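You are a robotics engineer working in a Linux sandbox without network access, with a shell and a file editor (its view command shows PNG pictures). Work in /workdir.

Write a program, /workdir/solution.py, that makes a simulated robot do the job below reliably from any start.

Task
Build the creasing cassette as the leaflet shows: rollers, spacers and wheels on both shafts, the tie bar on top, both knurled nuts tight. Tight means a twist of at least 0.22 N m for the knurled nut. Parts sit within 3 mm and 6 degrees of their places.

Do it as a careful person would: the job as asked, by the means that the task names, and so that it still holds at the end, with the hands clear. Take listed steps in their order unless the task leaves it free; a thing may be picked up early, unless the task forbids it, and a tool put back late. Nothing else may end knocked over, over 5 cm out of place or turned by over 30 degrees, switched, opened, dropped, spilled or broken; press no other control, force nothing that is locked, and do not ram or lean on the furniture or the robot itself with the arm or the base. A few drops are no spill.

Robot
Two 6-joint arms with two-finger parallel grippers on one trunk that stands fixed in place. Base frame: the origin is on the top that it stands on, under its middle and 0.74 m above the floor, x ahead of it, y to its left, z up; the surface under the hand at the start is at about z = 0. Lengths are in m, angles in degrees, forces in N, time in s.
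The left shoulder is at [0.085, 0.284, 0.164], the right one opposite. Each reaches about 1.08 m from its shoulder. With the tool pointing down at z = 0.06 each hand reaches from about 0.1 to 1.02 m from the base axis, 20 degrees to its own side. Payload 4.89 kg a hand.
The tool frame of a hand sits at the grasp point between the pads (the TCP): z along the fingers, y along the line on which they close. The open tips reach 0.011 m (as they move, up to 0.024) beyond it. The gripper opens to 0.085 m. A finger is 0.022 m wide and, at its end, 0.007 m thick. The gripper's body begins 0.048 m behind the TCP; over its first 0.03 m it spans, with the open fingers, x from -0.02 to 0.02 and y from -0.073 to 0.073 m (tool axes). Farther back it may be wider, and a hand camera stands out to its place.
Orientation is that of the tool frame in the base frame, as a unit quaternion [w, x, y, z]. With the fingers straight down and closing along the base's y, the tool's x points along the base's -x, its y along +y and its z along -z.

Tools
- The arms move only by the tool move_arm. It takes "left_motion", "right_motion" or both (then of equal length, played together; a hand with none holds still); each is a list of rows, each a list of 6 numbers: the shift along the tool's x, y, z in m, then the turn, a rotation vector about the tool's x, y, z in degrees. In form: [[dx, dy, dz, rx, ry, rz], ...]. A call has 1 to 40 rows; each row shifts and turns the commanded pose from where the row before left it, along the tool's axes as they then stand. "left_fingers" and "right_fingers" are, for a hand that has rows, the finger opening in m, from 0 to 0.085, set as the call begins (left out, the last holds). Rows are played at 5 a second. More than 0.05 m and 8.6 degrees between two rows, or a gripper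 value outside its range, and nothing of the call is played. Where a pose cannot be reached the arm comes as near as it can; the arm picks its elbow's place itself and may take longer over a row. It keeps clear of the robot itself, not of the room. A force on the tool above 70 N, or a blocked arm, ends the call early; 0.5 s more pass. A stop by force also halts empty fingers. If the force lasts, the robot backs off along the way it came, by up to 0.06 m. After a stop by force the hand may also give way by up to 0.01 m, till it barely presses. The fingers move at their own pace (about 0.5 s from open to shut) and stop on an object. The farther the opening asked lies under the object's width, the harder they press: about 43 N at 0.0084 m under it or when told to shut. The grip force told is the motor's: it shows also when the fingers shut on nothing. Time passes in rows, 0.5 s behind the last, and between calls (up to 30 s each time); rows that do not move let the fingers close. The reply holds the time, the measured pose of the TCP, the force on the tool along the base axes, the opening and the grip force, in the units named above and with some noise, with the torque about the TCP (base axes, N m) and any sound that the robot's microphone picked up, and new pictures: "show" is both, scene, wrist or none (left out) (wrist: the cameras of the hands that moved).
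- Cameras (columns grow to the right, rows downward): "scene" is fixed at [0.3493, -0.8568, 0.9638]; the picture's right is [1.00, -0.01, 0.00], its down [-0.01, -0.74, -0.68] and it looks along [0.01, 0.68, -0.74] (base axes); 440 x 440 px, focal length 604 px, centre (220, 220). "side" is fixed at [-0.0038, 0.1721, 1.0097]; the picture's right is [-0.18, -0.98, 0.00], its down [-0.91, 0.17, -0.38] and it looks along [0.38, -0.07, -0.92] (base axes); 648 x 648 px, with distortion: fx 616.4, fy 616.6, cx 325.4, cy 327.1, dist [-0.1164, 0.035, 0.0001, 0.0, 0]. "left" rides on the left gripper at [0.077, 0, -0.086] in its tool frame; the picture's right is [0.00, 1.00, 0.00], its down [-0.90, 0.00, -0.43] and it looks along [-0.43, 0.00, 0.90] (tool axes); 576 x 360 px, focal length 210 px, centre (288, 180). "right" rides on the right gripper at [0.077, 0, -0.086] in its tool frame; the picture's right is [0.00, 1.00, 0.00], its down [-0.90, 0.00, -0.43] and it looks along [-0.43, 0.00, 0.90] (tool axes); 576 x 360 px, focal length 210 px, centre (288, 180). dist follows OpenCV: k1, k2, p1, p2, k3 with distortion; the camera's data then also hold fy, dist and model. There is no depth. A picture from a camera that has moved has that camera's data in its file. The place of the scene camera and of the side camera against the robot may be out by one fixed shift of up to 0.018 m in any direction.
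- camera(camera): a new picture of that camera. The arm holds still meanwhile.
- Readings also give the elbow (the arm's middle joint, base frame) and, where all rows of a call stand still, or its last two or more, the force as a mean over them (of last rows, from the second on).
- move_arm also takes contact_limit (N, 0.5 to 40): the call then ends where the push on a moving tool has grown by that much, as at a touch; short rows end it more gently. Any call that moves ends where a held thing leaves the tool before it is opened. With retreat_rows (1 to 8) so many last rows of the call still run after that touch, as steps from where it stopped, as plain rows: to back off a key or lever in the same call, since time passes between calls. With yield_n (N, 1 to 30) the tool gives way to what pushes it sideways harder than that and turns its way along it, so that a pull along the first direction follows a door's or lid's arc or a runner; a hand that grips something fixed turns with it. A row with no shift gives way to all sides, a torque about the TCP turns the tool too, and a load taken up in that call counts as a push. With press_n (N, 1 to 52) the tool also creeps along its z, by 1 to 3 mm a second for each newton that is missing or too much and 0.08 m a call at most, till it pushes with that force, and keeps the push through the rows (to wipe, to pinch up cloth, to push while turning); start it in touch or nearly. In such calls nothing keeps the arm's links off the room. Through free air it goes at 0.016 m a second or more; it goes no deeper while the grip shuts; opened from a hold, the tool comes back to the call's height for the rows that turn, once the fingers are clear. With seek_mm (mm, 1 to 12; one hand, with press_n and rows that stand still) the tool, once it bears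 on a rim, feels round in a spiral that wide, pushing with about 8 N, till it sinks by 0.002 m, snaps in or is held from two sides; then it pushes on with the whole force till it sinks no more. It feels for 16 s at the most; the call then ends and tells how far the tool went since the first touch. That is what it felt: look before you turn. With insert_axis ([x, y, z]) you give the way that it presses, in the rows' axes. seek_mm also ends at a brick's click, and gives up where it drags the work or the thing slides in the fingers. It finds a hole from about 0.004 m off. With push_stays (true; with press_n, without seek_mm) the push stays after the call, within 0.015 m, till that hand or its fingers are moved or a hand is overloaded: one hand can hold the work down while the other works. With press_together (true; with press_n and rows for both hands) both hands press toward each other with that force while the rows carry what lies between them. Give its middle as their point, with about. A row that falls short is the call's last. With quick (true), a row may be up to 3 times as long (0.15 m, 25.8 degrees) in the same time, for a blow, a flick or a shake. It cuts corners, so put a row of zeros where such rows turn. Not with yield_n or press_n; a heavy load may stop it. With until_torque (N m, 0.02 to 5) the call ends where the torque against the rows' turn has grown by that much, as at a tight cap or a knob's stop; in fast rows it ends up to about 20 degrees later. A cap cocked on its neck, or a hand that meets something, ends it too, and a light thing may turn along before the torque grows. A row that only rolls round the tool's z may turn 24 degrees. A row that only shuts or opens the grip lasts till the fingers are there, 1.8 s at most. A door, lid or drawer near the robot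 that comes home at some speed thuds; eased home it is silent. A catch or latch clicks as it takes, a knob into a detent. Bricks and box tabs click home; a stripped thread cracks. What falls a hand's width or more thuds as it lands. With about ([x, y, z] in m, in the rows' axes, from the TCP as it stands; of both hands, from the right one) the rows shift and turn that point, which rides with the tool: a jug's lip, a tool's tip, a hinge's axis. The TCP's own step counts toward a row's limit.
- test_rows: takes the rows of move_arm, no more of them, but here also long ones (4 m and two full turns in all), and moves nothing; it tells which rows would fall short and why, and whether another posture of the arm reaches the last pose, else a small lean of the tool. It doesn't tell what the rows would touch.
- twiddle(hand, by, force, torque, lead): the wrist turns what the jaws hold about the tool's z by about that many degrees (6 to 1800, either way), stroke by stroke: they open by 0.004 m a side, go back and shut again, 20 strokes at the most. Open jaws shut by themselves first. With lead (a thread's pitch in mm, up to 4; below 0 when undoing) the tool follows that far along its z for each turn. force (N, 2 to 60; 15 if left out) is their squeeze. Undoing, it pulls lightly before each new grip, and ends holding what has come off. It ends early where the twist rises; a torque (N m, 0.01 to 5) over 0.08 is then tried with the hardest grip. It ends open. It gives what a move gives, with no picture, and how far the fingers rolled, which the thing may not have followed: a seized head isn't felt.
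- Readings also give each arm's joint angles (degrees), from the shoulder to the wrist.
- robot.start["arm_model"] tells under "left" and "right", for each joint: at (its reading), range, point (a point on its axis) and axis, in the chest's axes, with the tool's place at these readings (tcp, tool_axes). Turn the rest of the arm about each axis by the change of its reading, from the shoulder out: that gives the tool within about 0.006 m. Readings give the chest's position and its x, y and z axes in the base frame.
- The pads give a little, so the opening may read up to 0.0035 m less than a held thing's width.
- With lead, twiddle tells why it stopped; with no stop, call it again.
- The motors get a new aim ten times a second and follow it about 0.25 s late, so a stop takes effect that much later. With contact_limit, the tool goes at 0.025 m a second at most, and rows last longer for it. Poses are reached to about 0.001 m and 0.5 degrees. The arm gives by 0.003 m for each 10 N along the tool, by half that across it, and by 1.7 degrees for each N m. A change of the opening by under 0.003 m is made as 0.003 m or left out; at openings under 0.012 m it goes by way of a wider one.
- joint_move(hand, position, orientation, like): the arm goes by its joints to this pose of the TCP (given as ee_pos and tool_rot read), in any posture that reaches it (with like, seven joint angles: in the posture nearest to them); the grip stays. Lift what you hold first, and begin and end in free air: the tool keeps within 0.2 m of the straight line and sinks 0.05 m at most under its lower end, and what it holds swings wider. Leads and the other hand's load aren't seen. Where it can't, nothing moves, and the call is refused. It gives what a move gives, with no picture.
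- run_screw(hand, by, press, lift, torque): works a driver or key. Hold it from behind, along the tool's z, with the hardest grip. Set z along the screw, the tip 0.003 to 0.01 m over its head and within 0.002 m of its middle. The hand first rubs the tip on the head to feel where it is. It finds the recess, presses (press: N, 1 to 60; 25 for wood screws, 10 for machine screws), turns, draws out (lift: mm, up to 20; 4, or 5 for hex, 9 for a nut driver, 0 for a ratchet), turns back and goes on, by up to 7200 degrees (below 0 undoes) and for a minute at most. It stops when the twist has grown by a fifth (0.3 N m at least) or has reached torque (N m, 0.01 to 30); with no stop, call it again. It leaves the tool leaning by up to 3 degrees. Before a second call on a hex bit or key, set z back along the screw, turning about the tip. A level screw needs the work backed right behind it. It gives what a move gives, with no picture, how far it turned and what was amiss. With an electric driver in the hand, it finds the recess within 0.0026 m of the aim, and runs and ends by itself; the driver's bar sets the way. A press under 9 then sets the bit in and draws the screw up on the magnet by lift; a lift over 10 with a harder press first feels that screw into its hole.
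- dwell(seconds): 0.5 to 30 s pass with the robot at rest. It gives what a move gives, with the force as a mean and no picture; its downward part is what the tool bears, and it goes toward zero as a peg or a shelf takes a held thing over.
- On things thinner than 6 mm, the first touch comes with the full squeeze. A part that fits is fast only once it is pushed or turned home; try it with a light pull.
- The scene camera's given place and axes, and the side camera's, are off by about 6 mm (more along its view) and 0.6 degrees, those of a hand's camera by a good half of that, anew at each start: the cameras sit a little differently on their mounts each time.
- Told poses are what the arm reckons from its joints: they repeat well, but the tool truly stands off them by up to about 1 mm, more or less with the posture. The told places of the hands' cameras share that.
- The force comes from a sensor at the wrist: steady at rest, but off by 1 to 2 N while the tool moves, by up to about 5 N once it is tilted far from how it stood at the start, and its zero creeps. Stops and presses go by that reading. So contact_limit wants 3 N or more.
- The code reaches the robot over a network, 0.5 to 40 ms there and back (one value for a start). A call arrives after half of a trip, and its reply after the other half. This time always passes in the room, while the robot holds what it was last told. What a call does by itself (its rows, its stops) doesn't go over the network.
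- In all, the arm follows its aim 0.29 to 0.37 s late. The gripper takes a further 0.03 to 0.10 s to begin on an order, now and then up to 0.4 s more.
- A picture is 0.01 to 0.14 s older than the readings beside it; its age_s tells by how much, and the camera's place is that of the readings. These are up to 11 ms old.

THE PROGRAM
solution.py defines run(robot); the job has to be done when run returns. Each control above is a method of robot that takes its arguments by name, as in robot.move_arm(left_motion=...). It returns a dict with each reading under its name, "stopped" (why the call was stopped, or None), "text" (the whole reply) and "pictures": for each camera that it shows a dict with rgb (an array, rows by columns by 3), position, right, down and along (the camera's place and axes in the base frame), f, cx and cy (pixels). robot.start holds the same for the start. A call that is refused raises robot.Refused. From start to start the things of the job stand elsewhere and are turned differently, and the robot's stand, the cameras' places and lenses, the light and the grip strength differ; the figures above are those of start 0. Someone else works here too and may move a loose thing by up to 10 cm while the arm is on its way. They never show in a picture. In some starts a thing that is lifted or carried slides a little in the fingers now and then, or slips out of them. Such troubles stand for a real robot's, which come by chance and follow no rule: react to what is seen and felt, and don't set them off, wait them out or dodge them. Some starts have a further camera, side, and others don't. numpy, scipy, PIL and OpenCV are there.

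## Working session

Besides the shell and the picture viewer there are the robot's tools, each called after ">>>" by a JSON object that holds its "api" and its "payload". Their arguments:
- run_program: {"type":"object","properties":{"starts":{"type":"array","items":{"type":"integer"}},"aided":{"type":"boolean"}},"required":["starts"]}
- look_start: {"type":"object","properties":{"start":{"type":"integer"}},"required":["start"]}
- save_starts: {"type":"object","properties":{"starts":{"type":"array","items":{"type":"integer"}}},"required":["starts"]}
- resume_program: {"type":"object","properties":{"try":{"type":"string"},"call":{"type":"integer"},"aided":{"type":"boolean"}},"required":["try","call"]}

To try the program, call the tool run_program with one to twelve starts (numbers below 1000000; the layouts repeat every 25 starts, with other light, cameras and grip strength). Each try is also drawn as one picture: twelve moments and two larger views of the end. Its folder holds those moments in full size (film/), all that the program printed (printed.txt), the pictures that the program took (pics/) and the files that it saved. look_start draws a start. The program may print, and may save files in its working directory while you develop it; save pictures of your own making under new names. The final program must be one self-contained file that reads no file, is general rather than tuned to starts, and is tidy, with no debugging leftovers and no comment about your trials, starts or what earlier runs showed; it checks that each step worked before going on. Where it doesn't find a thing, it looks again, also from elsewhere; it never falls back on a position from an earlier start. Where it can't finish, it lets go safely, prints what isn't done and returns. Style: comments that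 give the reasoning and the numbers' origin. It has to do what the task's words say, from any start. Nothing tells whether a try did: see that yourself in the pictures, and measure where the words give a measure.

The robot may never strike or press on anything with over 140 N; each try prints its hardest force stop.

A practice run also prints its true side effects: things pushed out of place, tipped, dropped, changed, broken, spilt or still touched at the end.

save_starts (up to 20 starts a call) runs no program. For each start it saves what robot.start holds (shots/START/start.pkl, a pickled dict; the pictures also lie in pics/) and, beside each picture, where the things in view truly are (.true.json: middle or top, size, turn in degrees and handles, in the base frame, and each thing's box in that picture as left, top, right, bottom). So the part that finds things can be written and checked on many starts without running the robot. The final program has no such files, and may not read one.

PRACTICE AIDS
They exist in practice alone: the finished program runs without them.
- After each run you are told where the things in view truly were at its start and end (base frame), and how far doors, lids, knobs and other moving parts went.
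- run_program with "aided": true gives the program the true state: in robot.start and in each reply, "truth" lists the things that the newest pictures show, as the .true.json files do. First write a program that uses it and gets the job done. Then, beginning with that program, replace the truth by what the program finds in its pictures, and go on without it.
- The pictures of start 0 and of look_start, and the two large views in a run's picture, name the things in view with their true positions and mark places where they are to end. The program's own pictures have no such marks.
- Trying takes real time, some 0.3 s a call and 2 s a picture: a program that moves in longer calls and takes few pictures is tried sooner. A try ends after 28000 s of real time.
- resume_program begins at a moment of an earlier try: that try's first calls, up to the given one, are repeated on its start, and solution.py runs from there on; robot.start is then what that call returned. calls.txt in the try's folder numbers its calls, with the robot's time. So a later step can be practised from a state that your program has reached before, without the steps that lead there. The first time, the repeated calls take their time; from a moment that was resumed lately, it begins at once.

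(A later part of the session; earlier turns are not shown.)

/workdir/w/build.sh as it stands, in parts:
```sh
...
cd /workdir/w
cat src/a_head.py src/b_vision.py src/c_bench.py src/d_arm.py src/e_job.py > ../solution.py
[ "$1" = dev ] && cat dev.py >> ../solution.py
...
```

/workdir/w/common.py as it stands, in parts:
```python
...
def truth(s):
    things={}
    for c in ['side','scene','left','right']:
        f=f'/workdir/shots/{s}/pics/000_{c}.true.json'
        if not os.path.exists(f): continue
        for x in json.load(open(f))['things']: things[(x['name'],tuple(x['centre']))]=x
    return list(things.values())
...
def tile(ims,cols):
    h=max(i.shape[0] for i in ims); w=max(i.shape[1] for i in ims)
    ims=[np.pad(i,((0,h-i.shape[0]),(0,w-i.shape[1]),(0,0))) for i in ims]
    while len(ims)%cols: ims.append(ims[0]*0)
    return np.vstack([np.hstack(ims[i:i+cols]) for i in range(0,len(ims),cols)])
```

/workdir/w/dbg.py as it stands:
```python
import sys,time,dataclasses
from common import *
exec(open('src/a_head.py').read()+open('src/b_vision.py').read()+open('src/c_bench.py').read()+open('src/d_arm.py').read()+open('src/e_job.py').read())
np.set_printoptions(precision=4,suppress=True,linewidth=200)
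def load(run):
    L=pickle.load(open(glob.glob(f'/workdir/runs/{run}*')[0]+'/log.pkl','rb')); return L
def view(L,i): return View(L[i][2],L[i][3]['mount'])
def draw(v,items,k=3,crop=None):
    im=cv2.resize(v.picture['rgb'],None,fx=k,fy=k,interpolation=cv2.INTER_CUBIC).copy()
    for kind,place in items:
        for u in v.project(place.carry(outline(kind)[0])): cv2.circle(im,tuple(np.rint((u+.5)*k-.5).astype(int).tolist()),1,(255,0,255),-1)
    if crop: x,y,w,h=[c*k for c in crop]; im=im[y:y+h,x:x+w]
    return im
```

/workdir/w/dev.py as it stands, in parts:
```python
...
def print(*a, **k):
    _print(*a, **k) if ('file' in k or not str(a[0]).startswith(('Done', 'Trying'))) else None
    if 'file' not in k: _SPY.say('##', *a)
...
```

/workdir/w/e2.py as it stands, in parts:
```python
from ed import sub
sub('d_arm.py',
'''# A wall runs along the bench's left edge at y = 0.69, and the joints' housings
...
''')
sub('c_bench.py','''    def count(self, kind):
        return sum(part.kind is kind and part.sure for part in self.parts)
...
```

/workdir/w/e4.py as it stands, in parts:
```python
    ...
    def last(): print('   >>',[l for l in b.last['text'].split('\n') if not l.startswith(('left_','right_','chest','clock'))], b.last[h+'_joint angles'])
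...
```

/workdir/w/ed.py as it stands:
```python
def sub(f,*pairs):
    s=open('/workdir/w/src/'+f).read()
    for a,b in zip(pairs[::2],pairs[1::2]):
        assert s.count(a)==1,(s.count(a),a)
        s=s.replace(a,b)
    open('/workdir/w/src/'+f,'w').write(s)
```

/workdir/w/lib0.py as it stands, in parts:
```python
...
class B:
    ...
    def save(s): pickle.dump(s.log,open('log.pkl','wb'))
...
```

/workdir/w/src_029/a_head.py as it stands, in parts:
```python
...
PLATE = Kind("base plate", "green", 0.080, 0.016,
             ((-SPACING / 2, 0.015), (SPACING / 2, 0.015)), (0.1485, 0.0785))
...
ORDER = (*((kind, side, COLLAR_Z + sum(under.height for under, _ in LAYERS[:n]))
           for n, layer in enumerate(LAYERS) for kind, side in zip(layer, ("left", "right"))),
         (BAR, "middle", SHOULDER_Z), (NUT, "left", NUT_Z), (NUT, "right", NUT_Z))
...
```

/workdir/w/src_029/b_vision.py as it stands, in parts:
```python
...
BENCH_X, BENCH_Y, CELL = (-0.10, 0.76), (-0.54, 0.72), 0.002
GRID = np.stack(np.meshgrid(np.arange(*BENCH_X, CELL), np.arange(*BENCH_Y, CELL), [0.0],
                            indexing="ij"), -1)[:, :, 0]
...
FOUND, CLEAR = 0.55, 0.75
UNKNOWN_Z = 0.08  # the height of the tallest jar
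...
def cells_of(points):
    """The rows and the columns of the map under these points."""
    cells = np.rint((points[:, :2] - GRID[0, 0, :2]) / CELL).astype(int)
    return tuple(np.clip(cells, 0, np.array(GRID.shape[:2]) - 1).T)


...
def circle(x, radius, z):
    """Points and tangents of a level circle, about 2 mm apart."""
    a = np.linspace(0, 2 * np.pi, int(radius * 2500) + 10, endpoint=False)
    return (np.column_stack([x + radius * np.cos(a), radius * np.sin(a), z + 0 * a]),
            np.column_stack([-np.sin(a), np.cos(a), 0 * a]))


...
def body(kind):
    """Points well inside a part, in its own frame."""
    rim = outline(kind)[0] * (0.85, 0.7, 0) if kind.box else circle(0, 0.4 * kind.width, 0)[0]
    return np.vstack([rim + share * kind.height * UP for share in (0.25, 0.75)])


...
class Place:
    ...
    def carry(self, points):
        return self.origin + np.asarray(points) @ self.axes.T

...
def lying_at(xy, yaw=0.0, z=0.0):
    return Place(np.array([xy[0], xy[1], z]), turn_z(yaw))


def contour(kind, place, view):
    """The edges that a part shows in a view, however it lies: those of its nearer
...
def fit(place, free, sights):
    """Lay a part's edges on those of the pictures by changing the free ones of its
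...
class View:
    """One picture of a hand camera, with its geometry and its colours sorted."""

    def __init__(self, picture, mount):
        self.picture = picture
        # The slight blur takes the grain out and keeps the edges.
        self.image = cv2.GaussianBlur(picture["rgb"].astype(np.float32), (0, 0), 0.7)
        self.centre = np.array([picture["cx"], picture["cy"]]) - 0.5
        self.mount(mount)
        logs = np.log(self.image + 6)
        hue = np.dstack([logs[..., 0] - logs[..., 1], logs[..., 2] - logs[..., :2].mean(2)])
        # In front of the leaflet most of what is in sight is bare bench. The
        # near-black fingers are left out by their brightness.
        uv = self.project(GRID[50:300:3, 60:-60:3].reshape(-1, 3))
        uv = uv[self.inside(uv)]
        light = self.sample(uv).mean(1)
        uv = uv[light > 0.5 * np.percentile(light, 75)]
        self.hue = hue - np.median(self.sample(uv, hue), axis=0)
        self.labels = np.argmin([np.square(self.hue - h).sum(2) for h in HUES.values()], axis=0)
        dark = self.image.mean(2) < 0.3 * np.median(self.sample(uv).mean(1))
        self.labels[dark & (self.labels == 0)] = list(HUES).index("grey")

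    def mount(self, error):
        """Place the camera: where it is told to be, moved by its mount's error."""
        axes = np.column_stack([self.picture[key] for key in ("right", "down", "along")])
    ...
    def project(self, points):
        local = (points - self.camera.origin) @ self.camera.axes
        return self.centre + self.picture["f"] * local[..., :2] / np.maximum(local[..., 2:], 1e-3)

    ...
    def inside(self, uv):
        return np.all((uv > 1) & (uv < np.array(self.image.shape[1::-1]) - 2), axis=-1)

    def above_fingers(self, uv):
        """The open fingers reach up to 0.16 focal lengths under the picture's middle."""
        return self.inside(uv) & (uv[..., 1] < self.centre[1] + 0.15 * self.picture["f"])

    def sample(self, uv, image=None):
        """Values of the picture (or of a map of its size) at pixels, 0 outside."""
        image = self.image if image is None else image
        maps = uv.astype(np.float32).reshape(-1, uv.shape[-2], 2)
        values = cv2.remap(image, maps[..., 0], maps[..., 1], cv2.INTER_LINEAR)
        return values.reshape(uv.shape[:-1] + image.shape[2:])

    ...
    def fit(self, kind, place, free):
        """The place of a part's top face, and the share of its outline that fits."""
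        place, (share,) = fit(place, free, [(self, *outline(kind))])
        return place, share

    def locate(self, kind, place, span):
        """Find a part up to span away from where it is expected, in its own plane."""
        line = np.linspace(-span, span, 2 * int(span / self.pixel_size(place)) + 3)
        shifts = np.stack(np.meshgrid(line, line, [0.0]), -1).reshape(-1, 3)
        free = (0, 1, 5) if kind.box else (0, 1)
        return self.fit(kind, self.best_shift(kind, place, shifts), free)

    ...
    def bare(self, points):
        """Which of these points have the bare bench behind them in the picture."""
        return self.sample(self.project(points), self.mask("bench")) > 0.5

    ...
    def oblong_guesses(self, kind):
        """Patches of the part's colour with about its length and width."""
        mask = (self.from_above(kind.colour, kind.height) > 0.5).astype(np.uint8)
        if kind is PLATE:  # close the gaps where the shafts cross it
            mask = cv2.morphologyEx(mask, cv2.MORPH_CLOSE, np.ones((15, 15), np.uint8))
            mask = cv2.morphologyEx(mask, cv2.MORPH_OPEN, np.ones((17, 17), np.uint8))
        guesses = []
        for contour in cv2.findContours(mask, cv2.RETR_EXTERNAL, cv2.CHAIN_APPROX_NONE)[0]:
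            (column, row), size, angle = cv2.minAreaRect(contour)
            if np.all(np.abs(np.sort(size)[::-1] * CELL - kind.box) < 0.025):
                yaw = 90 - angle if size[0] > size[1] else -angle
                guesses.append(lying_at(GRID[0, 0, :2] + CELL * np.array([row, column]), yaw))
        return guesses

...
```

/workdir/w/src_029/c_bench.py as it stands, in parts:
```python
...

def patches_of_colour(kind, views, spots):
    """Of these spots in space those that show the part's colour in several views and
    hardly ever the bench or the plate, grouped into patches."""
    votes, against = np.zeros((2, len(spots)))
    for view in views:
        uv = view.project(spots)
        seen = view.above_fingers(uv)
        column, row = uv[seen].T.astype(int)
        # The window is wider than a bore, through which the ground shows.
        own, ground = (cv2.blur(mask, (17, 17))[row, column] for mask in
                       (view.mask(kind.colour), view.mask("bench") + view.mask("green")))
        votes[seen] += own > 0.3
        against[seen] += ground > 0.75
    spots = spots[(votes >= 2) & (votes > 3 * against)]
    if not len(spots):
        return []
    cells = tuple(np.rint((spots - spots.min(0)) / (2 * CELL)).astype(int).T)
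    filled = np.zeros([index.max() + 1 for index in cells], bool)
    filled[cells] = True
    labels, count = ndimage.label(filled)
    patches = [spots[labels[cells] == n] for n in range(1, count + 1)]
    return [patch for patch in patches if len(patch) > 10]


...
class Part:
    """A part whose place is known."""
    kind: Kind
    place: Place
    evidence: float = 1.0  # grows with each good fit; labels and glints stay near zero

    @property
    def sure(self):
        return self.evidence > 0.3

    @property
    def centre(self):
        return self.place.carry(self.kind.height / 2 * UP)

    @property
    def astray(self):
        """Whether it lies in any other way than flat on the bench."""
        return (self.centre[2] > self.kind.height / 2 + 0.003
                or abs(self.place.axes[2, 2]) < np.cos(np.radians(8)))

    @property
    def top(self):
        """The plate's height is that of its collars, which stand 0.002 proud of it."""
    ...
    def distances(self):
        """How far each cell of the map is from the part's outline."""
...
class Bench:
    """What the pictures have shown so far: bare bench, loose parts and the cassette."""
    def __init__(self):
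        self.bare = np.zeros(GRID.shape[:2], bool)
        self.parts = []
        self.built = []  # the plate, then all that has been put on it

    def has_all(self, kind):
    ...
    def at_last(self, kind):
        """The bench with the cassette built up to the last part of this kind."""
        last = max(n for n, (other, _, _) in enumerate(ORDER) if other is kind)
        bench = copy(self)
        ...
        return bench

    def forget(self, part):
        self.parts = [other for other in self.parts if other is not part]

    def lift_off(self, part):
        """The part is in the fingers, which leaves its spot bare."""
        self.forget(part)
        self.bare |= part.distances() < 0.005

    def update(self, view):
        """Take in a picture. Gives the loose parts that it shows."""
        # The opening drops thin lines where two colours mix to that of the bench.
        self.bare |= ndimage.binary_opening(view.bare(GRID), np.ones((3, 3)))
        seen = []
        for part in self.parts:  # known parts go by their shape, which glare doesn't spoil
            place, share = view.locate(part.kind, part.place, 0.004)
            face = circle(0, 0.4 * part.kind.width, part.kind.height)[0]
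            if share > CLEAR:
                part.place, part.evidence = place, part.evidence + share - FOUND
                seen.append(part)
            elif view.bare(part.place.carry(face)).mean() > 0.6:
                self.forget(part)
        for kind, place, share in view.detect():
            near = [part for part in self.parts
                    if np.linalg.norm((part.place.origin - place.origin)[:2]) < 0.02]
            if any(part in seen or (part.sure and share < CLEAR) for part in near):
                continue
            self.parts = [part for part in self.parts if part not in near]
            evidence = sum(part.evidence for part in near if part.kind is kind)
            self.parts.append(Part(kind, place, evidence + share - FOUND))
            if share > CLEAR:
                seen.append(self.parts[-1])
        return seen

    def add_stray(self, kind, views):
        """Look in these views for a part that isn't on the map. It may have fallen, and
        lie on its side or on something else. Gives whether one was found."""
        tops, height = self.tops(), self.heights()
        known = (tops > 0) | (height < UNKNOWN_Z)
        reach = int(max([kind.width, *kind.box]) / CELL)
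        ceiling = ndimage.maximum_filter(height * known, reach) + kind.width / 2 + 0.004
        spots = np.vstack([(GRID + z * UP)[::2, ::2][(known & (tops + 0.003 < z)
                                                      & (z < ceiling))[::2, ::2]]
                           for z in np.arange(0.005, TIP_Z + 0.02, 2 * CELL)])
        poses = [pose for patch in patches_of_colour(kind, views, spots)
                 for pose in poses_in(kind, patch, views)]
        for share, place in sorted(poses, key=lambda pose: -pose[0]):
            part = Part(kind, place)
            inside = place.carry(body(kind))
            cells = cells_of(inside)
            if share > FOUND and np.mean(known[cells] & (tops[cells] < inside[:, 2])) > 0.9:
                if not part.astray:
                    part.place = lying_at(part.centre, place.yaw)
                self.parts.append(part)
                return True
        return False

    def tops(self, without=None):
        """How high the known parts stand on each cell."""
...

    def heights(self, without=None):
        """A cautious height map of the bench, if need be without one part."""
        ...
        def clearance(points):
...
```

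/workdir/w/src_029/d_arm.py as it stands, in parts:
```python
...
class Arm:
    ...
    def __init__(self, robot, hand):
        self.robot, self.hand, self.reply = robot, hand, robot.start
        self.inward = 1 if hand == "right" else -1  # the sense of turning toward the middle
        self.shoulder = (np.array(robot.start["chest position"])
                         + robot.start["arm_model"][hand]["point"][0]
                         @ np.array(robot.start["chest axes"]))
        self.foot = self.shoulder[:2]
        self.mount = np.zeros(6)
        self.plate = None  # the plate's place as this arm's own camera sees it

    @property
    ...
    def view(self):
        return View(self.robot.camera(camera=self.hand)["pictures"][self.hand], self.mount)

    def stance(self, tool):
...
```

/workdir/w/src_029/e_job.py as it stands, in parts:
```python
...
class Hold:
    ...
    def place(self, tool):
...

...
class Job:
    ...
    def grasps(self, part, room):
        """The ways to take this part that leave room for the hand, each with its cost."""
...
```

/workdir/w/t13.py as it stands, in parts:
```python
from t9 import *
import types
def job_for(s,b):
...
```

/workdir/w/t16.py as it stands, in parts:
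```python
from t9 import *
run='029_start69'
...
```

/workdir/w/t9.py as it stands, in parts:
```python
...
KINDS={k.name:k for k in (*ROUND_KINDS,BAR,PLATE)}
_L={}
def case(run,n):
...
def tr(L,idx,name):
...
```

```bash
cd /workdir/w; cat > t17.py <<'E'
from t9 import *
import sys
for run in sys.argv[1:]:
    S=pickle.load(open(f'/workdir/runs/{run}/strays.pkl','rb'))
    for n in range(len(S)):
        if not S[n]['views'] or len(S[n]["views"])>10 and run!='029_start69': continue
        b,k,vs,idx,L=case(run,n)
        known=[p for p in b.parts+b.built if p.kind is k and p.sure]
        T=[(tuple(map(float,c))) for c,x in tr(L,idx,k.name).items() if all(np.linalg.norm(np.array(c)-p.centre)>0.008 for p in known)]
        t=time.time(); r=b.add_stray(k,vs); p=b.parts[-1] if r else None
        err=min([np.linalg.norm(np.array(c)-p.centre) for c in T]+[9]) if p else None
        print(run,n,k.name[:9],len(vs),T or '','->',p and (p.centre.round(3).tolist(),round(np.degrees(np.arccos(min(1,abs(p.place.axes[2,2])))))), '' if err is None or not T else 'ok' if err<0.004 else f'BAD {err:.3f}',flush=True)
    _L.clear()
E
sed -i 's/^from t9 import \*/from t9 import *\nfrom t9 import _L/' t17.py
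A="025_start11 025_start12 025_start13 025_start3 026_start32 026_start37 026_start38 029_start69"
B="025_start4 025_start7 026_start39 026_start41 026_start43 026_start45 026_start47 026_start49 029_start52 029_start53 029_start54 029_start58 029_start60 029_start67"
echo "$A" > setA; echo "$B" > setB
export OMP_NUM_THREADS=1 OPENBLAS_NUM_THREADS=1
time (python3 t17.py $A > oldA.txt 2>&1 & python3 t17.py $B > oldB.txt 2>&1; wait); cat oldA.txt oldB.txt | wc -l; grep -c BAD oldA.txt oldB.txt;  cat oldA.txt oldB.txt | grep -E 'BAD|None|Error'
```

```text
89
oldA.txt:0
oldB.txt:1
025_start12 6 long spac 5 [(0.414, 0.202, 0.015)] -> None 
025_start12 11 grooved c 4  -> None 
025_start12 13 rubber pu 6 [(0.663, 0.511, -0.713)] -> None 
025_start12 14 rubber pu 9 [(0.663, 0.511, -0.713)] -> None 
025_start12 15 rubber pu 5 [(0.663, 0.511, -0.713)] -> None 
025_start12 16 rubber pu 5 [(0.663, 0.511, -0.713)] -> None 
025_start12 17 rubber pu 10 [(0.663, 0.511, -0.713)] -> None 
025_start12 21 rubber pu 5 [(0.663, 0.511, -0.713)] -> None 
025_start12 22 rubber pu 10 [(0.663, 0.511, -0.713)] -> None 
025_start3 10 tie bar 4 [(0.389, 0.272, 0.005)] -> None 
026_start32 1 ribbed cr 2  -> None 
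026_start37 0 long spac 6  -> None 
026_start37 1 long spac 9  -> None 
026_start37 6 long spac 5  -> None 
025_start4 2 rubber pu 6 [(0.174, 0.242, 0.027)] -> ([0.171, 0.244, 0.023], 84) BAD 0.005
025_start7 2 long spac 6 [(0.375, 0.118, 0.047)] -> None 
025_start7 4 long spac 2 [(0.35, 0.289, 0.015)] -> None 
025_start7 5 long spac 2 [(0.35, 0.289, 0.015)] -> None 
025_start7 6 long spac 7 [(0.35, 0.289, 0.015)] -> None 
025_start7 10 long spac 5 [(0.35, 0.289, 0.015)] -> None 
real	5m42.450s
user	8m0.225s
sys	0m6.707s
```

```bash
cd /workdir/w; diff -r src src_029 && echo same; cat oldA.txt oldB.txt | grep -v None | cut -c1-110 | grep -vE ', 0\) '
```

```text
same
025_start11 0 rubber pu 5 [(0.323, -0.002, 0.017)] -> ([0.323, -0.002, 0.017], 18) ok
025_start11 1 long spac 6 [(0.375, 0.118, 0.047)] -> ([0.375, 0.118, 0.047], 1) ok
025_start11 2 long spac 6 [(0.359, 0.359, 0.015)] -> ([0.36, 0.359, 0.015], 89) ok
025_start11 3 long spac 7 [(0.359, 0.359, 0.015)] -> ([0.36, 0.359, 0.015], 89) ok
025_start11 4 long spac 6 [(0.359, 0.359, 0.015)] -> ([0.359, 0.36, 0.015], 88) ok
025_start11 6 rubber pu 3 [(0.505, 0.111, 0.015)] -> ([0.506, 0.111, 0.015], 14) ok
025_start12 0 long spac 4 [(0.414, 0.202, 0.015)] -> ([0.413, 0.202, 0.015], 89) ok
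025_start12 1 long spac 5 [(0.414, 0.202, 0.015)] -> ([0.414, 0.202, 0.013], 88) ok
025_start12 2 long spac 10 [(0.414, 0.202, 0.015)] -> ([0.414, 0.202, 0.013], 88) ok
025_start12 7 long spac 10 [(0.414, 0.202, 0.015)] -> ([0.413, 0.202, 0.015], 89) ok
025_start13 0 rubber pu 6 [(0.314, 0.23, 0.021)] -> ([0.314, 0.23, 0.021], 30) ok
025_start13 1 ribbed cr 6 [(0.375, 0.118, 0.068)] -> ([0.375, 0.118, 0.068], 1) ok
025_start13 2 short spa 3 [(0.338, 0.088, 0.021)] -> ([0.338, 0.088, 0.021], 1) ok
025_start3 1 long spac 4 [(0.377, 0.204, 0.015)] -> ([0.377, 0.204, 0.014], 89) ok
025_start3 2 long spac 5 [(0.377, 0.204, 0.015)] -> ([0.377, 0.205, 0.013], 87) ok
025_start3 3 long spac 10 [(0.377, 0.204, 0.015)] -> ([0.377, 0.205, 0.013], 87) ok
025_start3 8 short spa 6  -> ([0.374, 0.062, 0.082], 2) 
025_start3 9 ribbed cr 6 [(0.362, -0.03, 0.011)] -> ([0.362, -0.029, 0.011], 7) ok
025_start3 11 knurled n 6 [(0.178, -0.361, 0.008)] -> ([0.177, -0.361, 0.006], 16) ok
026_start37 7 long spac 10  -> ([0.375, 0.061, 0.047], 2) 
029_start69 3 knurled n 5  -> ([0.527, -0.02, 0.022], 63) 
029_start69 4 knurled n 2  -> ([0.53, -0.017, 0.018], 73) 
029_start69 5 knurled n 2  -> ([0.396, 0.031, 0.088], 87) 
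029_start69 6 knurled n 3  -> ([0.256, 0.038, 0.009], 20) 
029_start69 7 knurled n 6  -> ([0.256, 0.039, 0.014], 85) 
029_start69 8 knurled n 4  -> ([-0.022, 0.037, 0.028], 89) 
029_start69 9 knurled n 15  -> ([0.255, 0.035, 0.011], 24) 
029_start69 10 knurled n 6  -> ([0.255, 0.039, 0.013], 86) 
025_start4 0 rubber pu 6 [(0.129, 0.117, 0.017)] -> ([0.129, 0.117, 0.017], 17) ok
025_start4 2 rubber pu 6 [(0.174, 0.242, 0.027)] -> ([0.171, 0.244, 0.023], 84) BAD 0.005
025_start4 3 rubber pu 8 [(0.174, 0.242, 0.027)] -> ([0.171, 0.243, 0.025], 84) ok
025_start4 4 grooved c 3  -> ([0.374, 0.061, 0.068], 1) 
025_start4 5 short spa 3  -> ([0.389, 0.086, 0.083], 1) 
025_start7 0 rubber pu 3 [(0.482, -0.173, 0.02)] -> ([0.482, -0.173, 0.021], 26) ok
025_start7 3 long spac 3 [(0.35, 0.289, 0.015), (0.375, 0.118, 0.047)] -> ([0.375, 0.117, 0.047], 3) ok
025_start7 11 long spac 10 [(0.35, 0.289, 0.015)] -> ([0.351, 0.289, 0.013], 86) ok
026_start39 1 short spa 6  -> ([0.264, 0.184, 0.015], 89) 
```

```bash
cd /workdir/w; python3 - <<'E'
from ed import sub
sub('c_bench.py',
'''def patches_of_colour(kind, views, spots):
    """Of these spots in space those that show the part's colour in several views and
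    hardly ever the bench or the plate, grouped into patches."""
''','''def patches_of_colour(kind, views, spots, known):
    """Of these spots in space those that show the part's colour in several views and
    hardly ever the bench or the plate, grouped into patches. A colour counts only in
    front of the known cells of the map: the leaflet and the jars have all colours."""
''',
'''        votes[seen] += own > 0.3
''','''        eye = view.camera.origin
        behind = eye + (spots[seen] - eye) * eye[2] / np.maximum(eye[2] - spots[seen, 2:], 0.01)
        votes[seen] += (own > 0.3) & known[cells_of(behind)]
''',
'''        reach = int(max([kind.width, *kind.box]) / CELL)
        ceiling = ndimage.maximum_filter(height * known, reach) + kind.width / 2 + 0.004
''','''        reach = int(max([kind.width, *kind.box]) / CELL)
        ceiling = ndimage.maximum_filter(height * known, reach) + kind.width / 2 + 0.004
        props = ndimage.maximum_filter(height, reach + 4) > 0
''',
'''patches_of_colour(kind, views, spots)
''','''patches_of_colour(kind, views, spots, known)
''',
'''            cells = cells_of(inside)
            if share > FOUND and np.mean(known[cells] & (tops[cells] < inside[:, 2])) > 0.9:
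''','''            cells = cells_of(inside)
            over = inside[:, 2] - tops[cells]
            # It has to lie in free space and on something, and only a prop can hold it aslant.
            if (share > FOUND and np.mean(known[cells] & (over > 0)) > 0.9
                    and np.abs(over).min() < 0.011
                    and (not 10 < part.lean < 75 or props[cells_of(part.centre[None])])):
''',
'''    @property
    def astray(self):
        """Whether it lies in any other way than flat on the bench."""
        return (self.centre[2] > self.kind.height / 2 + 0.003
                or abs(self.place.axes[2, 2]) < np.cos(np.radians(8)))
''','''    @property
    def lean(self):
        return np.degrees(np.arccos(min(abs(self.place.axes[2, 2]), 1)))

    @property
    def astray(self):
        """Whether it lies in any other way than flat on the bench."""
        return self.centre[2] > self.kind.height / 2 + 0.003 or self.lean > 8
''',
'''            face = circle(0, 0.4 * part.kind.width, part.kind.height)[0]
            if share > CLEAR:
                part.place, part.evidence = place, part.evidence + share - FOUND
                seen.append(part)
            elif view.bare(part.place.carry(face)).mean() > 0.6:
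                self.forget(part)
''','''            if share > CLEAR:
                part.place, part.evidence = place, part.evidence + share - FOUND
                seen.append(part)
            elif view.bare(part.place.carry(body(part.kind))).mean() > 0.6:
                self.forget(part)
''')
E
cat > t18.py <<'E'
from t9 import *
L=load('029_start69')
for n,i in ((7,93),(10,120)):
    b,k,vs,idx,L=case('029_start69',n)
    b.add_stray(k,vs); p=b.parts[-1]; v=view(L,i)
    print(p.centre,p.lean,v.locate(k,p.place,0.004)[1], v.bare(p.place.carry(body(k))).mean(), v.bare(p.place.carry(circle(0,0.4*k.width,k.height)[0])).mean(), fit(p.place,(0,1,2),[(v,*contour(k,p.place,v))])[1])
E
export OMP_NUM_THREADS=1 OPENBLAS_NUM_THREADS=1
python3 t18.py & python3 t17.py 029_start69; wait
```

```text
029_start69 0 knurled n 4  -> ([0.481, 0.167, 0.008], 0) 
029_start69 3 knurled n 5  -> ([0.527, -0.02, 0.022], 63) 
029_start69 4 knurled n 2  -> ([0.529, -0.018, 0.02], 70) 
029_start69 5 knurled n 2  -> ([0.53, -0.02, 0.016], 71) 
029_start69 6 knurled n 3  -> ([0.256, 0.04, 0.015], 89) 
[0.2556 0.039  0.0141] 85.49757230618398 0.7486437311248362 0.4868421052631579 0.868421052631579 [0.7801634586126884]
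[0.2549 0.0388 0.013 ] 86.24549230132516 0.7603072443692218 0.5526315789473685 1.0 [0.7465344904000676]
029_start69 7 knurled n 6  -> ([0.256, 0.039, 0.014], 85) 
029_start69 8 knurled n 4  -> ([-0.042, 0.028, 0.012], 89) 
029_start69 9 knurled n 15  -> ([0.405, 0.097, 0.069], 84) 
029_start69 10 knurled n 6  -> ([0.255, 0.039, 0.013], 86) 
```

```bash
cd /workdir/w; cat > t19.py <<'E'
from t9 import *
b,k,vs,idx,L=case('029_start69',3)
h=b.heights(); tops=b.tops(); known=(tops>0)|(h<UNKNOWN_Z)
im=np.dstack([b.bare*255,known*255,np.clip(h*1000,0,255)]).astype(np.uint8)[::-1,::-1]
im=cv2.resize(im,None,fx=1.5,fy=1.5,interpolation=0)
ims=[im]
for v in vs[-2:]: ims.append(v.picture['rgb'])
save('v',np.vstack([np.pad(im,((0,0),(0,1152-im.shape[1]),(0,0))),np.hstack(ims[1:])]))
E
python3 t19.py
cat > t20.py <<'E'
import re
src=open('dbg.py').read()
from t9 import *
import dbg,sys
from t9 import _L
_pi=dbg.poses_in; last=[]
def pi(kind,patch,views):
    r=_pi(kind,patch,views); last.extend(r); return r
dbg.poses_in=pi
for run in sys.argv[1:]:
    S=pickle.load(open(f'/workdir/runs/{run}/strays.pkl','rb'))
    for n in range(len(S)):
        if not S[n]['views'] or len(S[n]["views"])>10 and run!='029_start69': continue
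        if ':' in os.environ.get('K',':') and False: pass
        if os.environ.get('K') and os.environ['K'] not in S[n]['kind']: continue
        b,k,vs,idx,L=case(run,n); last.clear()
        r=b.add_stray(k,vs); p=b.parts[-1] if r else None
        sh=max([s for s,pl in last if p and np.linalg.norm(Part(k,pl).centre[:2]-p.centre[:2])<1e-6]+[0])
        print(run,n,k.name[:9],len(vs),'->',p and (p.centre.round(3).tolist(),round(p.lean)),f'share {sh:.2f}',flush=True)
    _L.clear()
E
export OMP_NUM_THREADS=1 OPENBLAS_NUM_THREADS=1
K=nut python3 t20.py 029_start69 > a.txt & K=nut python3 t20.py 025_start11 025_start3 026_start32 026_start45 029_start52 > b.txt; wait; cat a.txt b.txt
```

```text
029_start69 0 knurled n 4 -> ([0.481, 0.167, 0.008], 0) share 0.78
029_start69 3 knurled n 5 -> ([0.527, -0.02, 0.022], 63) share 0.60
029_start69 4 knurled n 2 -> ([0.529, -0.018, 0.02], 70) share 0.82
029_start69 5 knurled n 2 -> ([0.53, -0.02, 0.016], 71) share 0.80
029_start69 6 knurled n 3 -> ([0.256, 0.04, 0.015], 89) share 0.59
029_start69 7 knurled n 6 -> ([0.256, 0.039, 0.014], 85) share 0.58
029_start69 8 knurled n 4 -> ([-0.042, 0.028, 0.012], 89) share 0.64
029_start69 9 knurled n 15 -> ([0.405, 0.097, 0.069], 84) share 0.64
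029_start69 10 knurled n 6 -> ([0.255, 0.039, 0.013], 86) share 0.62
025_start11 7 knurled n 6 -> ([0.234, -0.276, 0.008], 0) share 0.95
025_start3 11 knurled n 6 -> ([-0.013, 0.053, 0.015], 88) share 0.61
025_start3 12 knurled n 6 -> ([0.188, -0.177, 0.008], 0) share 0.96
026_start32 3 knurled n 5 -> ([0.188, -0.074, 0.008], 0) share 0.92
026_start45 1 knurled n 6 -> ([0.301, 0.146, 0.008], 0) share 0.95
029_start52 0 knurled n 5 -> ([0.471, -0.308, 0.007], 0) share 0.93
```

View /workdir/w/v.png

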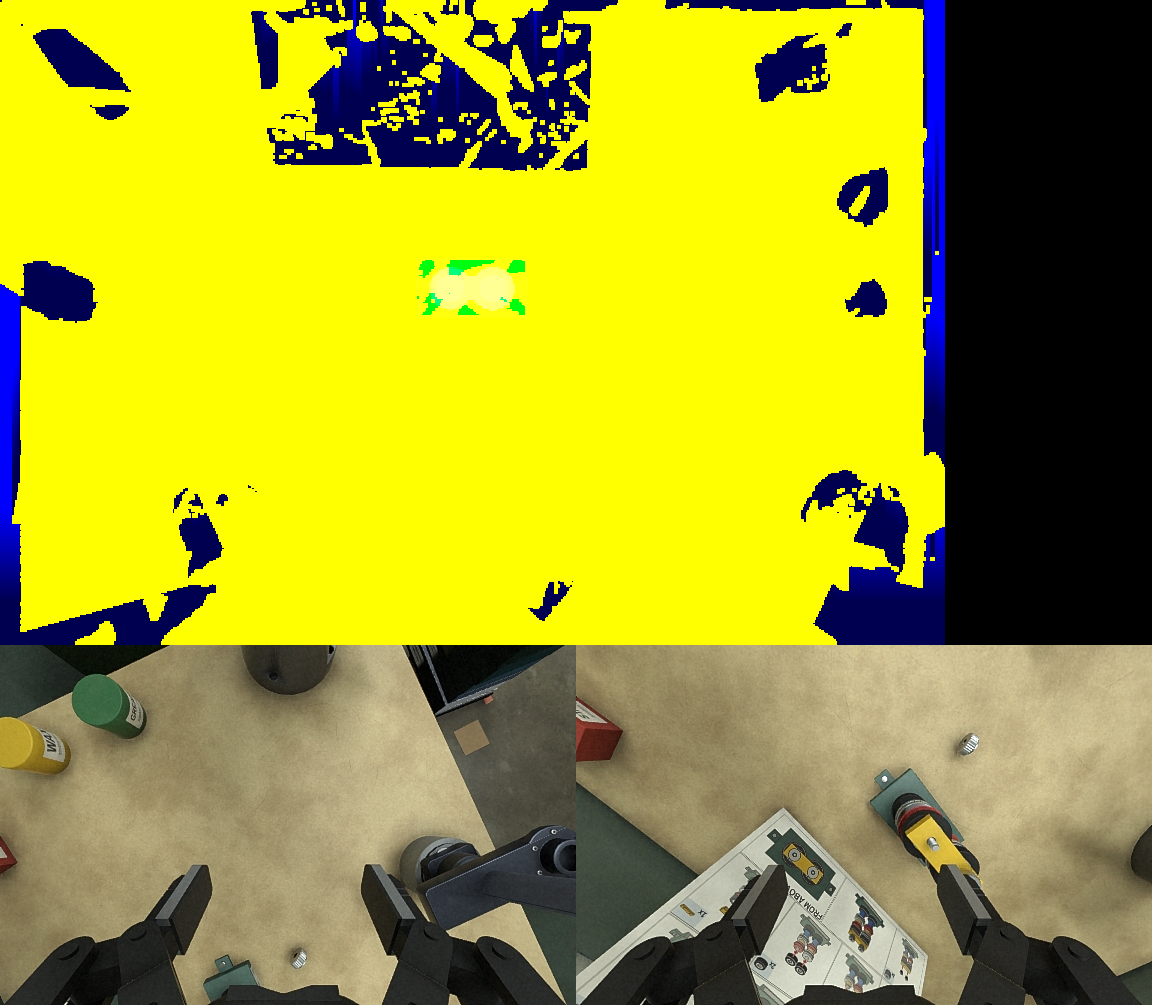

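```bash
cd /workdir/w; cat > t21.py <<'E'
from t9 import *
import sys
ims=[]
for run in sys.argv[1:]:
    L=load(run); yes=np.zeros(GRID.shape[:2]); n=yes.copy(); H={'left':[],'right':[]}; first=None
    for i,l in enumerate(L):
        v=view(L,i)
        logs=np.log(v.image+6); hue=np.dstack([logs[...,0]-logs[...,1],logs[...,2]-logs[...,:2].mean(2)])
        H[l[1]].append((i,*(hue-v.hue)[0,0]))
        uv=v.project(GRID); b=ndimage.binary_opening(v.bare(GRID),np.ones((3,3)))
        yes+=b; n+=v.above_fingers(uv)|b
        if i==17: first=(yes>0,yes>0.12*n)
    for c in H:
        h=np.array(H[c]); m=np.median(h[:9,1:],0); d=np.linalg.norm(h[:,1:]-m,axis=1)
        print(run,c,m.round(3),'spread',np.percentile(d,[50,90]).round(3),'outliers',[(int(i),round(x,2)) for i,x in zip(h[:,0],d) if x>0.05])
    ims+=[np.dstack([x*255]*3).astype(np.uint8)[::-1,::-1][:, ::1] for x in (first[0],first[1],yes>0,yes>0.12*n)]
save('v',cv2.resize(tile([np.pad(i,((3,3),(3,3),(0,0)),constant_values=128) for i in ims],4),None,fx=.6,fy=.6,interpolation=cv2.INTER_AREA))
E
python3 t21.py 029_start69 029_start58 029_start53 026_start37
```

```text
029_start69 left [ 0.092 -0.339] spread [0.014 0.029] outliers [(70, np.float64(0.23))]
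029_start69 right [ 0.075 -0.335] spread [0.007 0.02 ] outliers []
029_start58 left [ 0.089 -0.347] spread [0.011 0.02 ] outliers []
029_start58 right [ 0.101 -0.357] spread [0.006 0.013] outliers []
029_start53 left [ 0.106 -0.333] spread [0.009 0.021] outliers []
029_start53 right [ 0.084 -0.358] spread [0.009 0.016] outliers []
026_start37 left [ 0.185 -0.457] spread [0.01 0.03] outliers []
026_start37 right [ 0.112 -0.362] spread [0.007 0.019] outliers []
```

View /workdir/w/v.png

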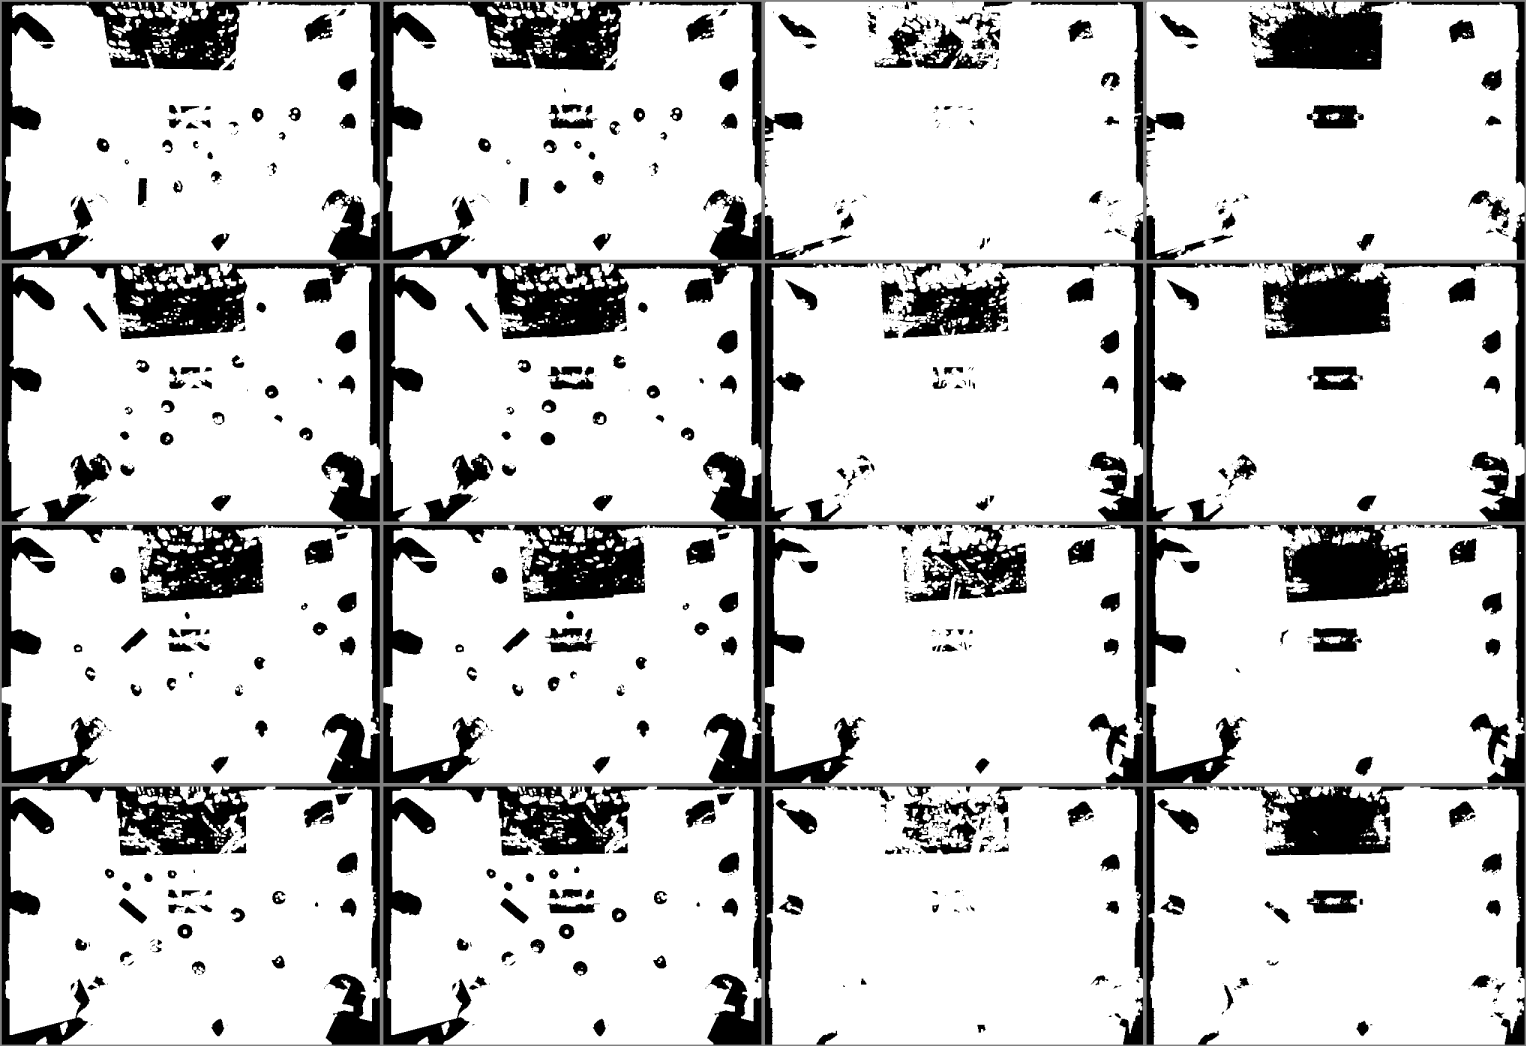

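```bash
cd /workdir/w; cat t15.py; cat > t22.py <<'E'
from t9 import *
import sys
N=[]
for run in ['029_start69','029_start58','029_start53','026_start37','029_start52','029_start67','026_start43']:
    L=load(run)
    for i,l in enumerate(L):
        v=view(L,i); uv=v.project(GRID[50:300:3, 60:-60:3].reshape(-1, 3))
        N.append((int(v.inside(uv).sum()),int(v.above_fingers(uv).sum()),run,i,l[0]))
for x in sorted(N)[:14]: print(x)
print(np.percentile([x[0] for x in N],[5,25,50]))
E
python3 t22.py
```

```text
# which parts does make_way move, and is there a good grasp for them at the start?
from t13 import *
maps={int(f.split('start')[1].split('/')[0])%25:f for f in sorted(glob.glob('/workdir/runs/*/map.pkl'))}
for s in range(25):
    b=Bench(); b.bare=pickle.load(open(maps[s],'rb'))['bare']
    plate=lying_at((0.375,0.09),90); b.built=[Part(PLATE,plate)]
    u=[]
    for p in [Part(KINDS[x['name']],lying_at(x['centre'],x['yaw'])) for x in truth(s) if x['name'] in KINDS and x['name']!='base plate']:
        if all(np.linalg.norm(p.centre-q.centre)>0.01 for q in u): u.append(p)
    b.parts=u; j=job_for(s,b); out=[]; t=time.time()
    for p in u: b.bare|=p.distances()<0.005
    for p in u:
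        room=b.at_last(p.kind).room(p)
        if all(g.clearance(room)<ROOMY for _,g in j.grasps(p,room)):
            room=b.room(p); o=sorted(j.grasps(p,room),key=lambda x:x[0])
            out.append(f'{p.kind.name[:7]}{p.centre[:2].round(3)}:'+(f'n{len(o)} y{o[0][1].tool.yaw:.0f} t{o[0][1].tilt} sp{o[0][1].spare} c{o[0][1].clearance(room):.3f}' if o else 'NONE'))
    if out: print(s,len(u),' | '.join(out),f'{time.time()-t:.0f}s',flush=True)
(300, 0, '029_start69', 70, 'take/view')
(630, 630, '026_start43', 62, 'take/view')
(804, 804, '029_start69', 65, 'take/view')
(979, 979, '029_start69', 79, 'take/view')
(1207, 1207, '029_start69', 109, 'views_from/view')
(1257, 1257, '029_start58', 67, 'take/view')
(1278, 1278, '026_start37', 50, 'views_from/view')
(1505, 817, '029_start58', 64, 'take/view')
(1527, 1347, '029_start53', 44, 'take/view')
(1686, 1252, '029_start52', 50, 'take/view')
(1771, 670, '029_start53', 57, 'take/view')
(1780, 1530, '029_start52', 63, 'take/view')
(1797, 1650, '026_start43', 56, 'take/view')
(2006, 1592, '026_start43', 65, 'take/view')
[2807.5 5803.5 8641. ]
```

```bash
cd /workdir/w; python3 - <<'E'
from ed import sub
sub('b_vision.py',
'def __init__(self, picture, mount):','def __init__(self, picture, mount, earlier=None):',
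'''        uv = uv[self.inside(uv)]
        light = self.sample(uv).mean(1)
        uv = uv[light > 0.5 * np.percentile(light, 75)]
        self.hue = hue - np.median(self.sample(uv, hue), axis=0)
''','''        uv = uv[self.inside(uv)]
        if earlier and self.above_fingers(uv).sum() < 500:  # too little of it to go by
            self.bench_hue, self.bench_light = earlier.bench_hue, earlier.bench_light
        else:
            light = self.sample(uv).mean(1)
            uv = uv[light > 0.5 * np.percentile(light, 75)]
            self.bench_hue = np.median(self.sample(uv, hue), axis=0)
            self.bench_light = np.median(self.sample(uv).mean(1))
        self.hue = hue - self.bench_hue
''',
'0.3 * np.median(self.sample(uv).mean(1))','0.3 * self.bench_light',
'''        for contour in cv2.findContours(mask, cv2.RETR_EXTERNAL, cv2.CHAIN_APPROX_NONE)[0]:
            (column, row), size, angle = cv2.minAreaRect(contour)
''','''        for border in cv2.findContours(mask, cv2.RETR_EXTERNAL, cv2.CHAIN_APPROX_NONE)[0]:
            (column, row), size, angle = cv2.minAreaRect(border)
''')
sub('d_arm.py',
'''        self.mount = np.zeros(6)
''','''        self.mount = np.zeros(6)
        self.last_view = None
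''',
'''        return View(self.robot.camera(camera=self.hand)["pictures"][self.hand], self.mount)
''','''        picture = self.robot.camera(camera=self.hand)["pictures"][self.hand]
        self.last_view = View(picture, self.mount, self.last_view)
        return self.last_view
''')
sub('c_bench.py',
'''        self.bare = np.zeros(GRID.shape[:2], bool)
        self.parts = []
        self.built = []  # the plate, then all that has been put on it
''','''        self.times_seen, self.times_bare = np.zeros((2, *GRID.shape[:2]))
        self.parts = []
        self.built = []  # the plate, then all that has been put on it

    @property
    def bare(self):
        """A bare cell may be hidden in most pictures, while a print or a reflection has
        the bench's hue only in a stray one."""
        return self.times_bare > 0.12 * self.times_seen
''',
'''        self.parts = [other for other in self.parts if other is not part]

''','''        self.parts = [other for other in self.parts if other is not part]
        self.times_seen[part.distances() < 0.005] = 0  # those pictures are out of date

''',
'self.bare |= part.distances() < 0.005','self.times_bare += part.distances() < 0.005',
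'''        self.bare |= ndimage.binary_opening(view.bare(GRID), np.ones((3, 3)))
''','''        bare = ndimage.binary_opening(view.bare(GRID), np.ones((3, 3)))
        self.times_bare += bare
        self.times_seen += bare | view.above_fingers(view.project(GRID))
''',
'elif view.bare(part.place.carry(body(part.kind))).mean() > 0.6:',
'elif share < FOUND and view.bare(part.place.carry(body(part.kind))).mean() > 0.6:')
E
cat t13.py | head -30
cat > t23.py <<'E'
# replay a run's pictures into the map; best clearance of each part at its turn, old and new map
from t13 import *
import sys
for run in sys.argv[1:]:
    s=int(run.split('start')[1])%25
    L=load(run); b=Bench(); plate=lying_at((0.375,0.09),90); b.built=[Part(PLATE,plate)]
    u=[]
    for p in [Part(KINDS[x['name']],lying_at(x['centre'],x['yaw'])) for x in truth(s) if x['name'] in KINDS and x['name']!='base plate']:
        if all(np.linalg.norm(p.centre-q.centre)>0.01 for q in u): u.append(p)
    b.parts=u; j=job_for(s,b); maps=[]
    for i,l in enumerate(L):
        if 'inspect' in l[0]: continue
        v=view(L,i); bare=ndimage.binary_opening(v.bare(GRID),np.ones((3,3)))
        b.times_bare+=bare; b.times_seen+=bare|v.above_fingers(v.project(GRID))
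        if i in (17,len(L)-1): maps.append((b.times_bare.copy(),b.times_seen.copy()))
    out=[]
    for p in u:
        if p.centre[0]<0.40 and abs(p.centre[1])<0.3 and p.centre[0]>0.2: continue
        c=[]
        for tb,ts in maps:
            b.times_bare,b.times_seen=tb.copy(),ts.copy()
            for q in u: m=q.distances()<0.005; b.times_bare[m]=1; b.times_seen[m]=0
            last=b.at_last(p.kind)
            k=max(n for n,e in enumerate(ORDER) if e[0] is p.kind)
            if c: last.parts=[q for q in u if max(n for n,e in enumerate(ORDER) if e[0] is q.kind)>=k]
            room=last.room(p); best=0
            for _,g in j.grasps(p,room):
                best=max(best,g.clearance(room))
                if best>0.012: break
            c.append(best)
        if min(c)<0.012: out.append(f'{p.kind.name[:7]}{p.centre[:2].round(3)} survey {c[0]:.3f} end {c[1]:.3f}')
    print(run,s,' | '.join(out),flush=True)
E
export OMP_NUM_THREADS=1 OPENBLAS_NUM_THREADS=1
time (python3 t23.py $(cd ../runs; ls -d 026_start*) > a.txt 2>&1 & python3 t23.py $(cd ../runs; ls -d 029_start*) 025_start11 > b.txt 2>&1; wait); cat a.txt b.txt
```

```text
from t9 import *
import types
def job_for(s,b):
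    r=types.SimpleNamespace(start=start(s)); j=Job(r); j.bench=b
    for a in j.arms: a.plate=b.built[0].place
    return j
if __name__=='__main__':
  for run,n,s in (('025_start13',2,13),('025_start4',5,4)):
    b,k,vs,idx,L=case(run,n)
    assert b.add_stray(k,vs); p=b.parts[-1]; j=job_for(s,b)
    o=sorted(j.grasps(p),key=lambda x:x[0]); room=b.room(p)
    print(run,p.centre,len(o),[(round(c,1),g.arm.hand,round(g.tool.yaw),g.tilt,round(g.level_at),g.along,g.spare,round(float(g.clearance(room)),4)) for c,g in o[:4]])
    if not o:
        h=b.heights(p); c=np.array(cells_of(p.centre[None]))[:,0]
        im=np.clip(h[c[0]-40:c[0]+40,c[1]-40:c[1]+40]/0.15*255,0,255).astype(np.uint8)
        save('v' if s==13 else 'v2',cv2.applyColorMap(cv2.resize(im,None,fx=5,fy=5,interpolation=cv2.INTER_NEAREST),cv2.COLORMAP_TURBO)[...,::-1])
026_start25 0 
026_start31 6 short s[0.484 0.058] survey 0.010 end 0.010
026_start32 7 
026_start37 12 
026_start38 13 knurled[0.467 0.066] survey 0.004 end 0.006
026_start39 14 
026_start41 16 rubber [0.469 0.049] survey 0.008 end 0.008
026_start43 18 
026_start45 20 
026_start47 22 
026_start48 23 
026_start49 24 rubber [0.472 0.094] survey 0.010 end 0.010
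029_start51 1 short s[0.455 0.141] survey 0.008 end 0.008
029_start52 2 
029_start53 3 long sp[0.457 0.096] survey 0.007 end 0.007
029_start54 4 rubber [0.473 0.048] survey 0.010 end 0.010
029_start55 5 
029_start58 8 
029_start59 9 knurled[0.448 0.021] survey 0.006 end 0.008
029_start60 10 
029_start63 13 knurled[0.467 0.066] survey 0.004 end 0.004
029_start65 15 knurled[0.451 0.032] survey 0.004 end 0.004
029_start67 17 knurled[0.461 0.047] survey 0.000 end 0.000
029_start69 19 knurled[0.458 0.116] survey 0.000 end 0.000
025_start11 11 
real	2m40.836s
user	4m44.410s
sys	0m9.859s
```

```bash
cd /workdir/w; grep -n "times_bare\|props\|lost_at" src/*.py | cut -c1-150
```

```text
src/c_bench.py:160:        self.times_seen, self.times_bare = np.zeros((2, *GRID.shape[:2]))
src/c_bench.py:168:        return self.times_bare > 0.12 * self.times_seen
src/c_bench.py:192:        self.times_bare += part.distances() < 0.005
src/c_bench.py:198:        self.times_bare += bare
src/c_bench.py:227:        props = ndimage.maximum_filter(height, reach + 4) > 0
src/c_bench.py:241:                    and (not 10 < part.lean < 75 or props[cells_of(part.centre[None])])):
src/e_job.py:123:        self.lost_at = None   # where a part last went missing
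src/e_job.py:199:        if self.lost_at is not None:
src/e_job.py:201:            rounds = [(arm, self.around(arm, self.lost_at)) for arm in arms] + rounds
src/e_job.py:202:            self.lost_at = None
src/e_job.py:217:        self.lost_at = part.centre
src/e_job.py:427:                self.lost_at = arm.tool.origin
src/e_job.py:496:            self.lost_at, self.hold = self.arm.tool.origin, None
```

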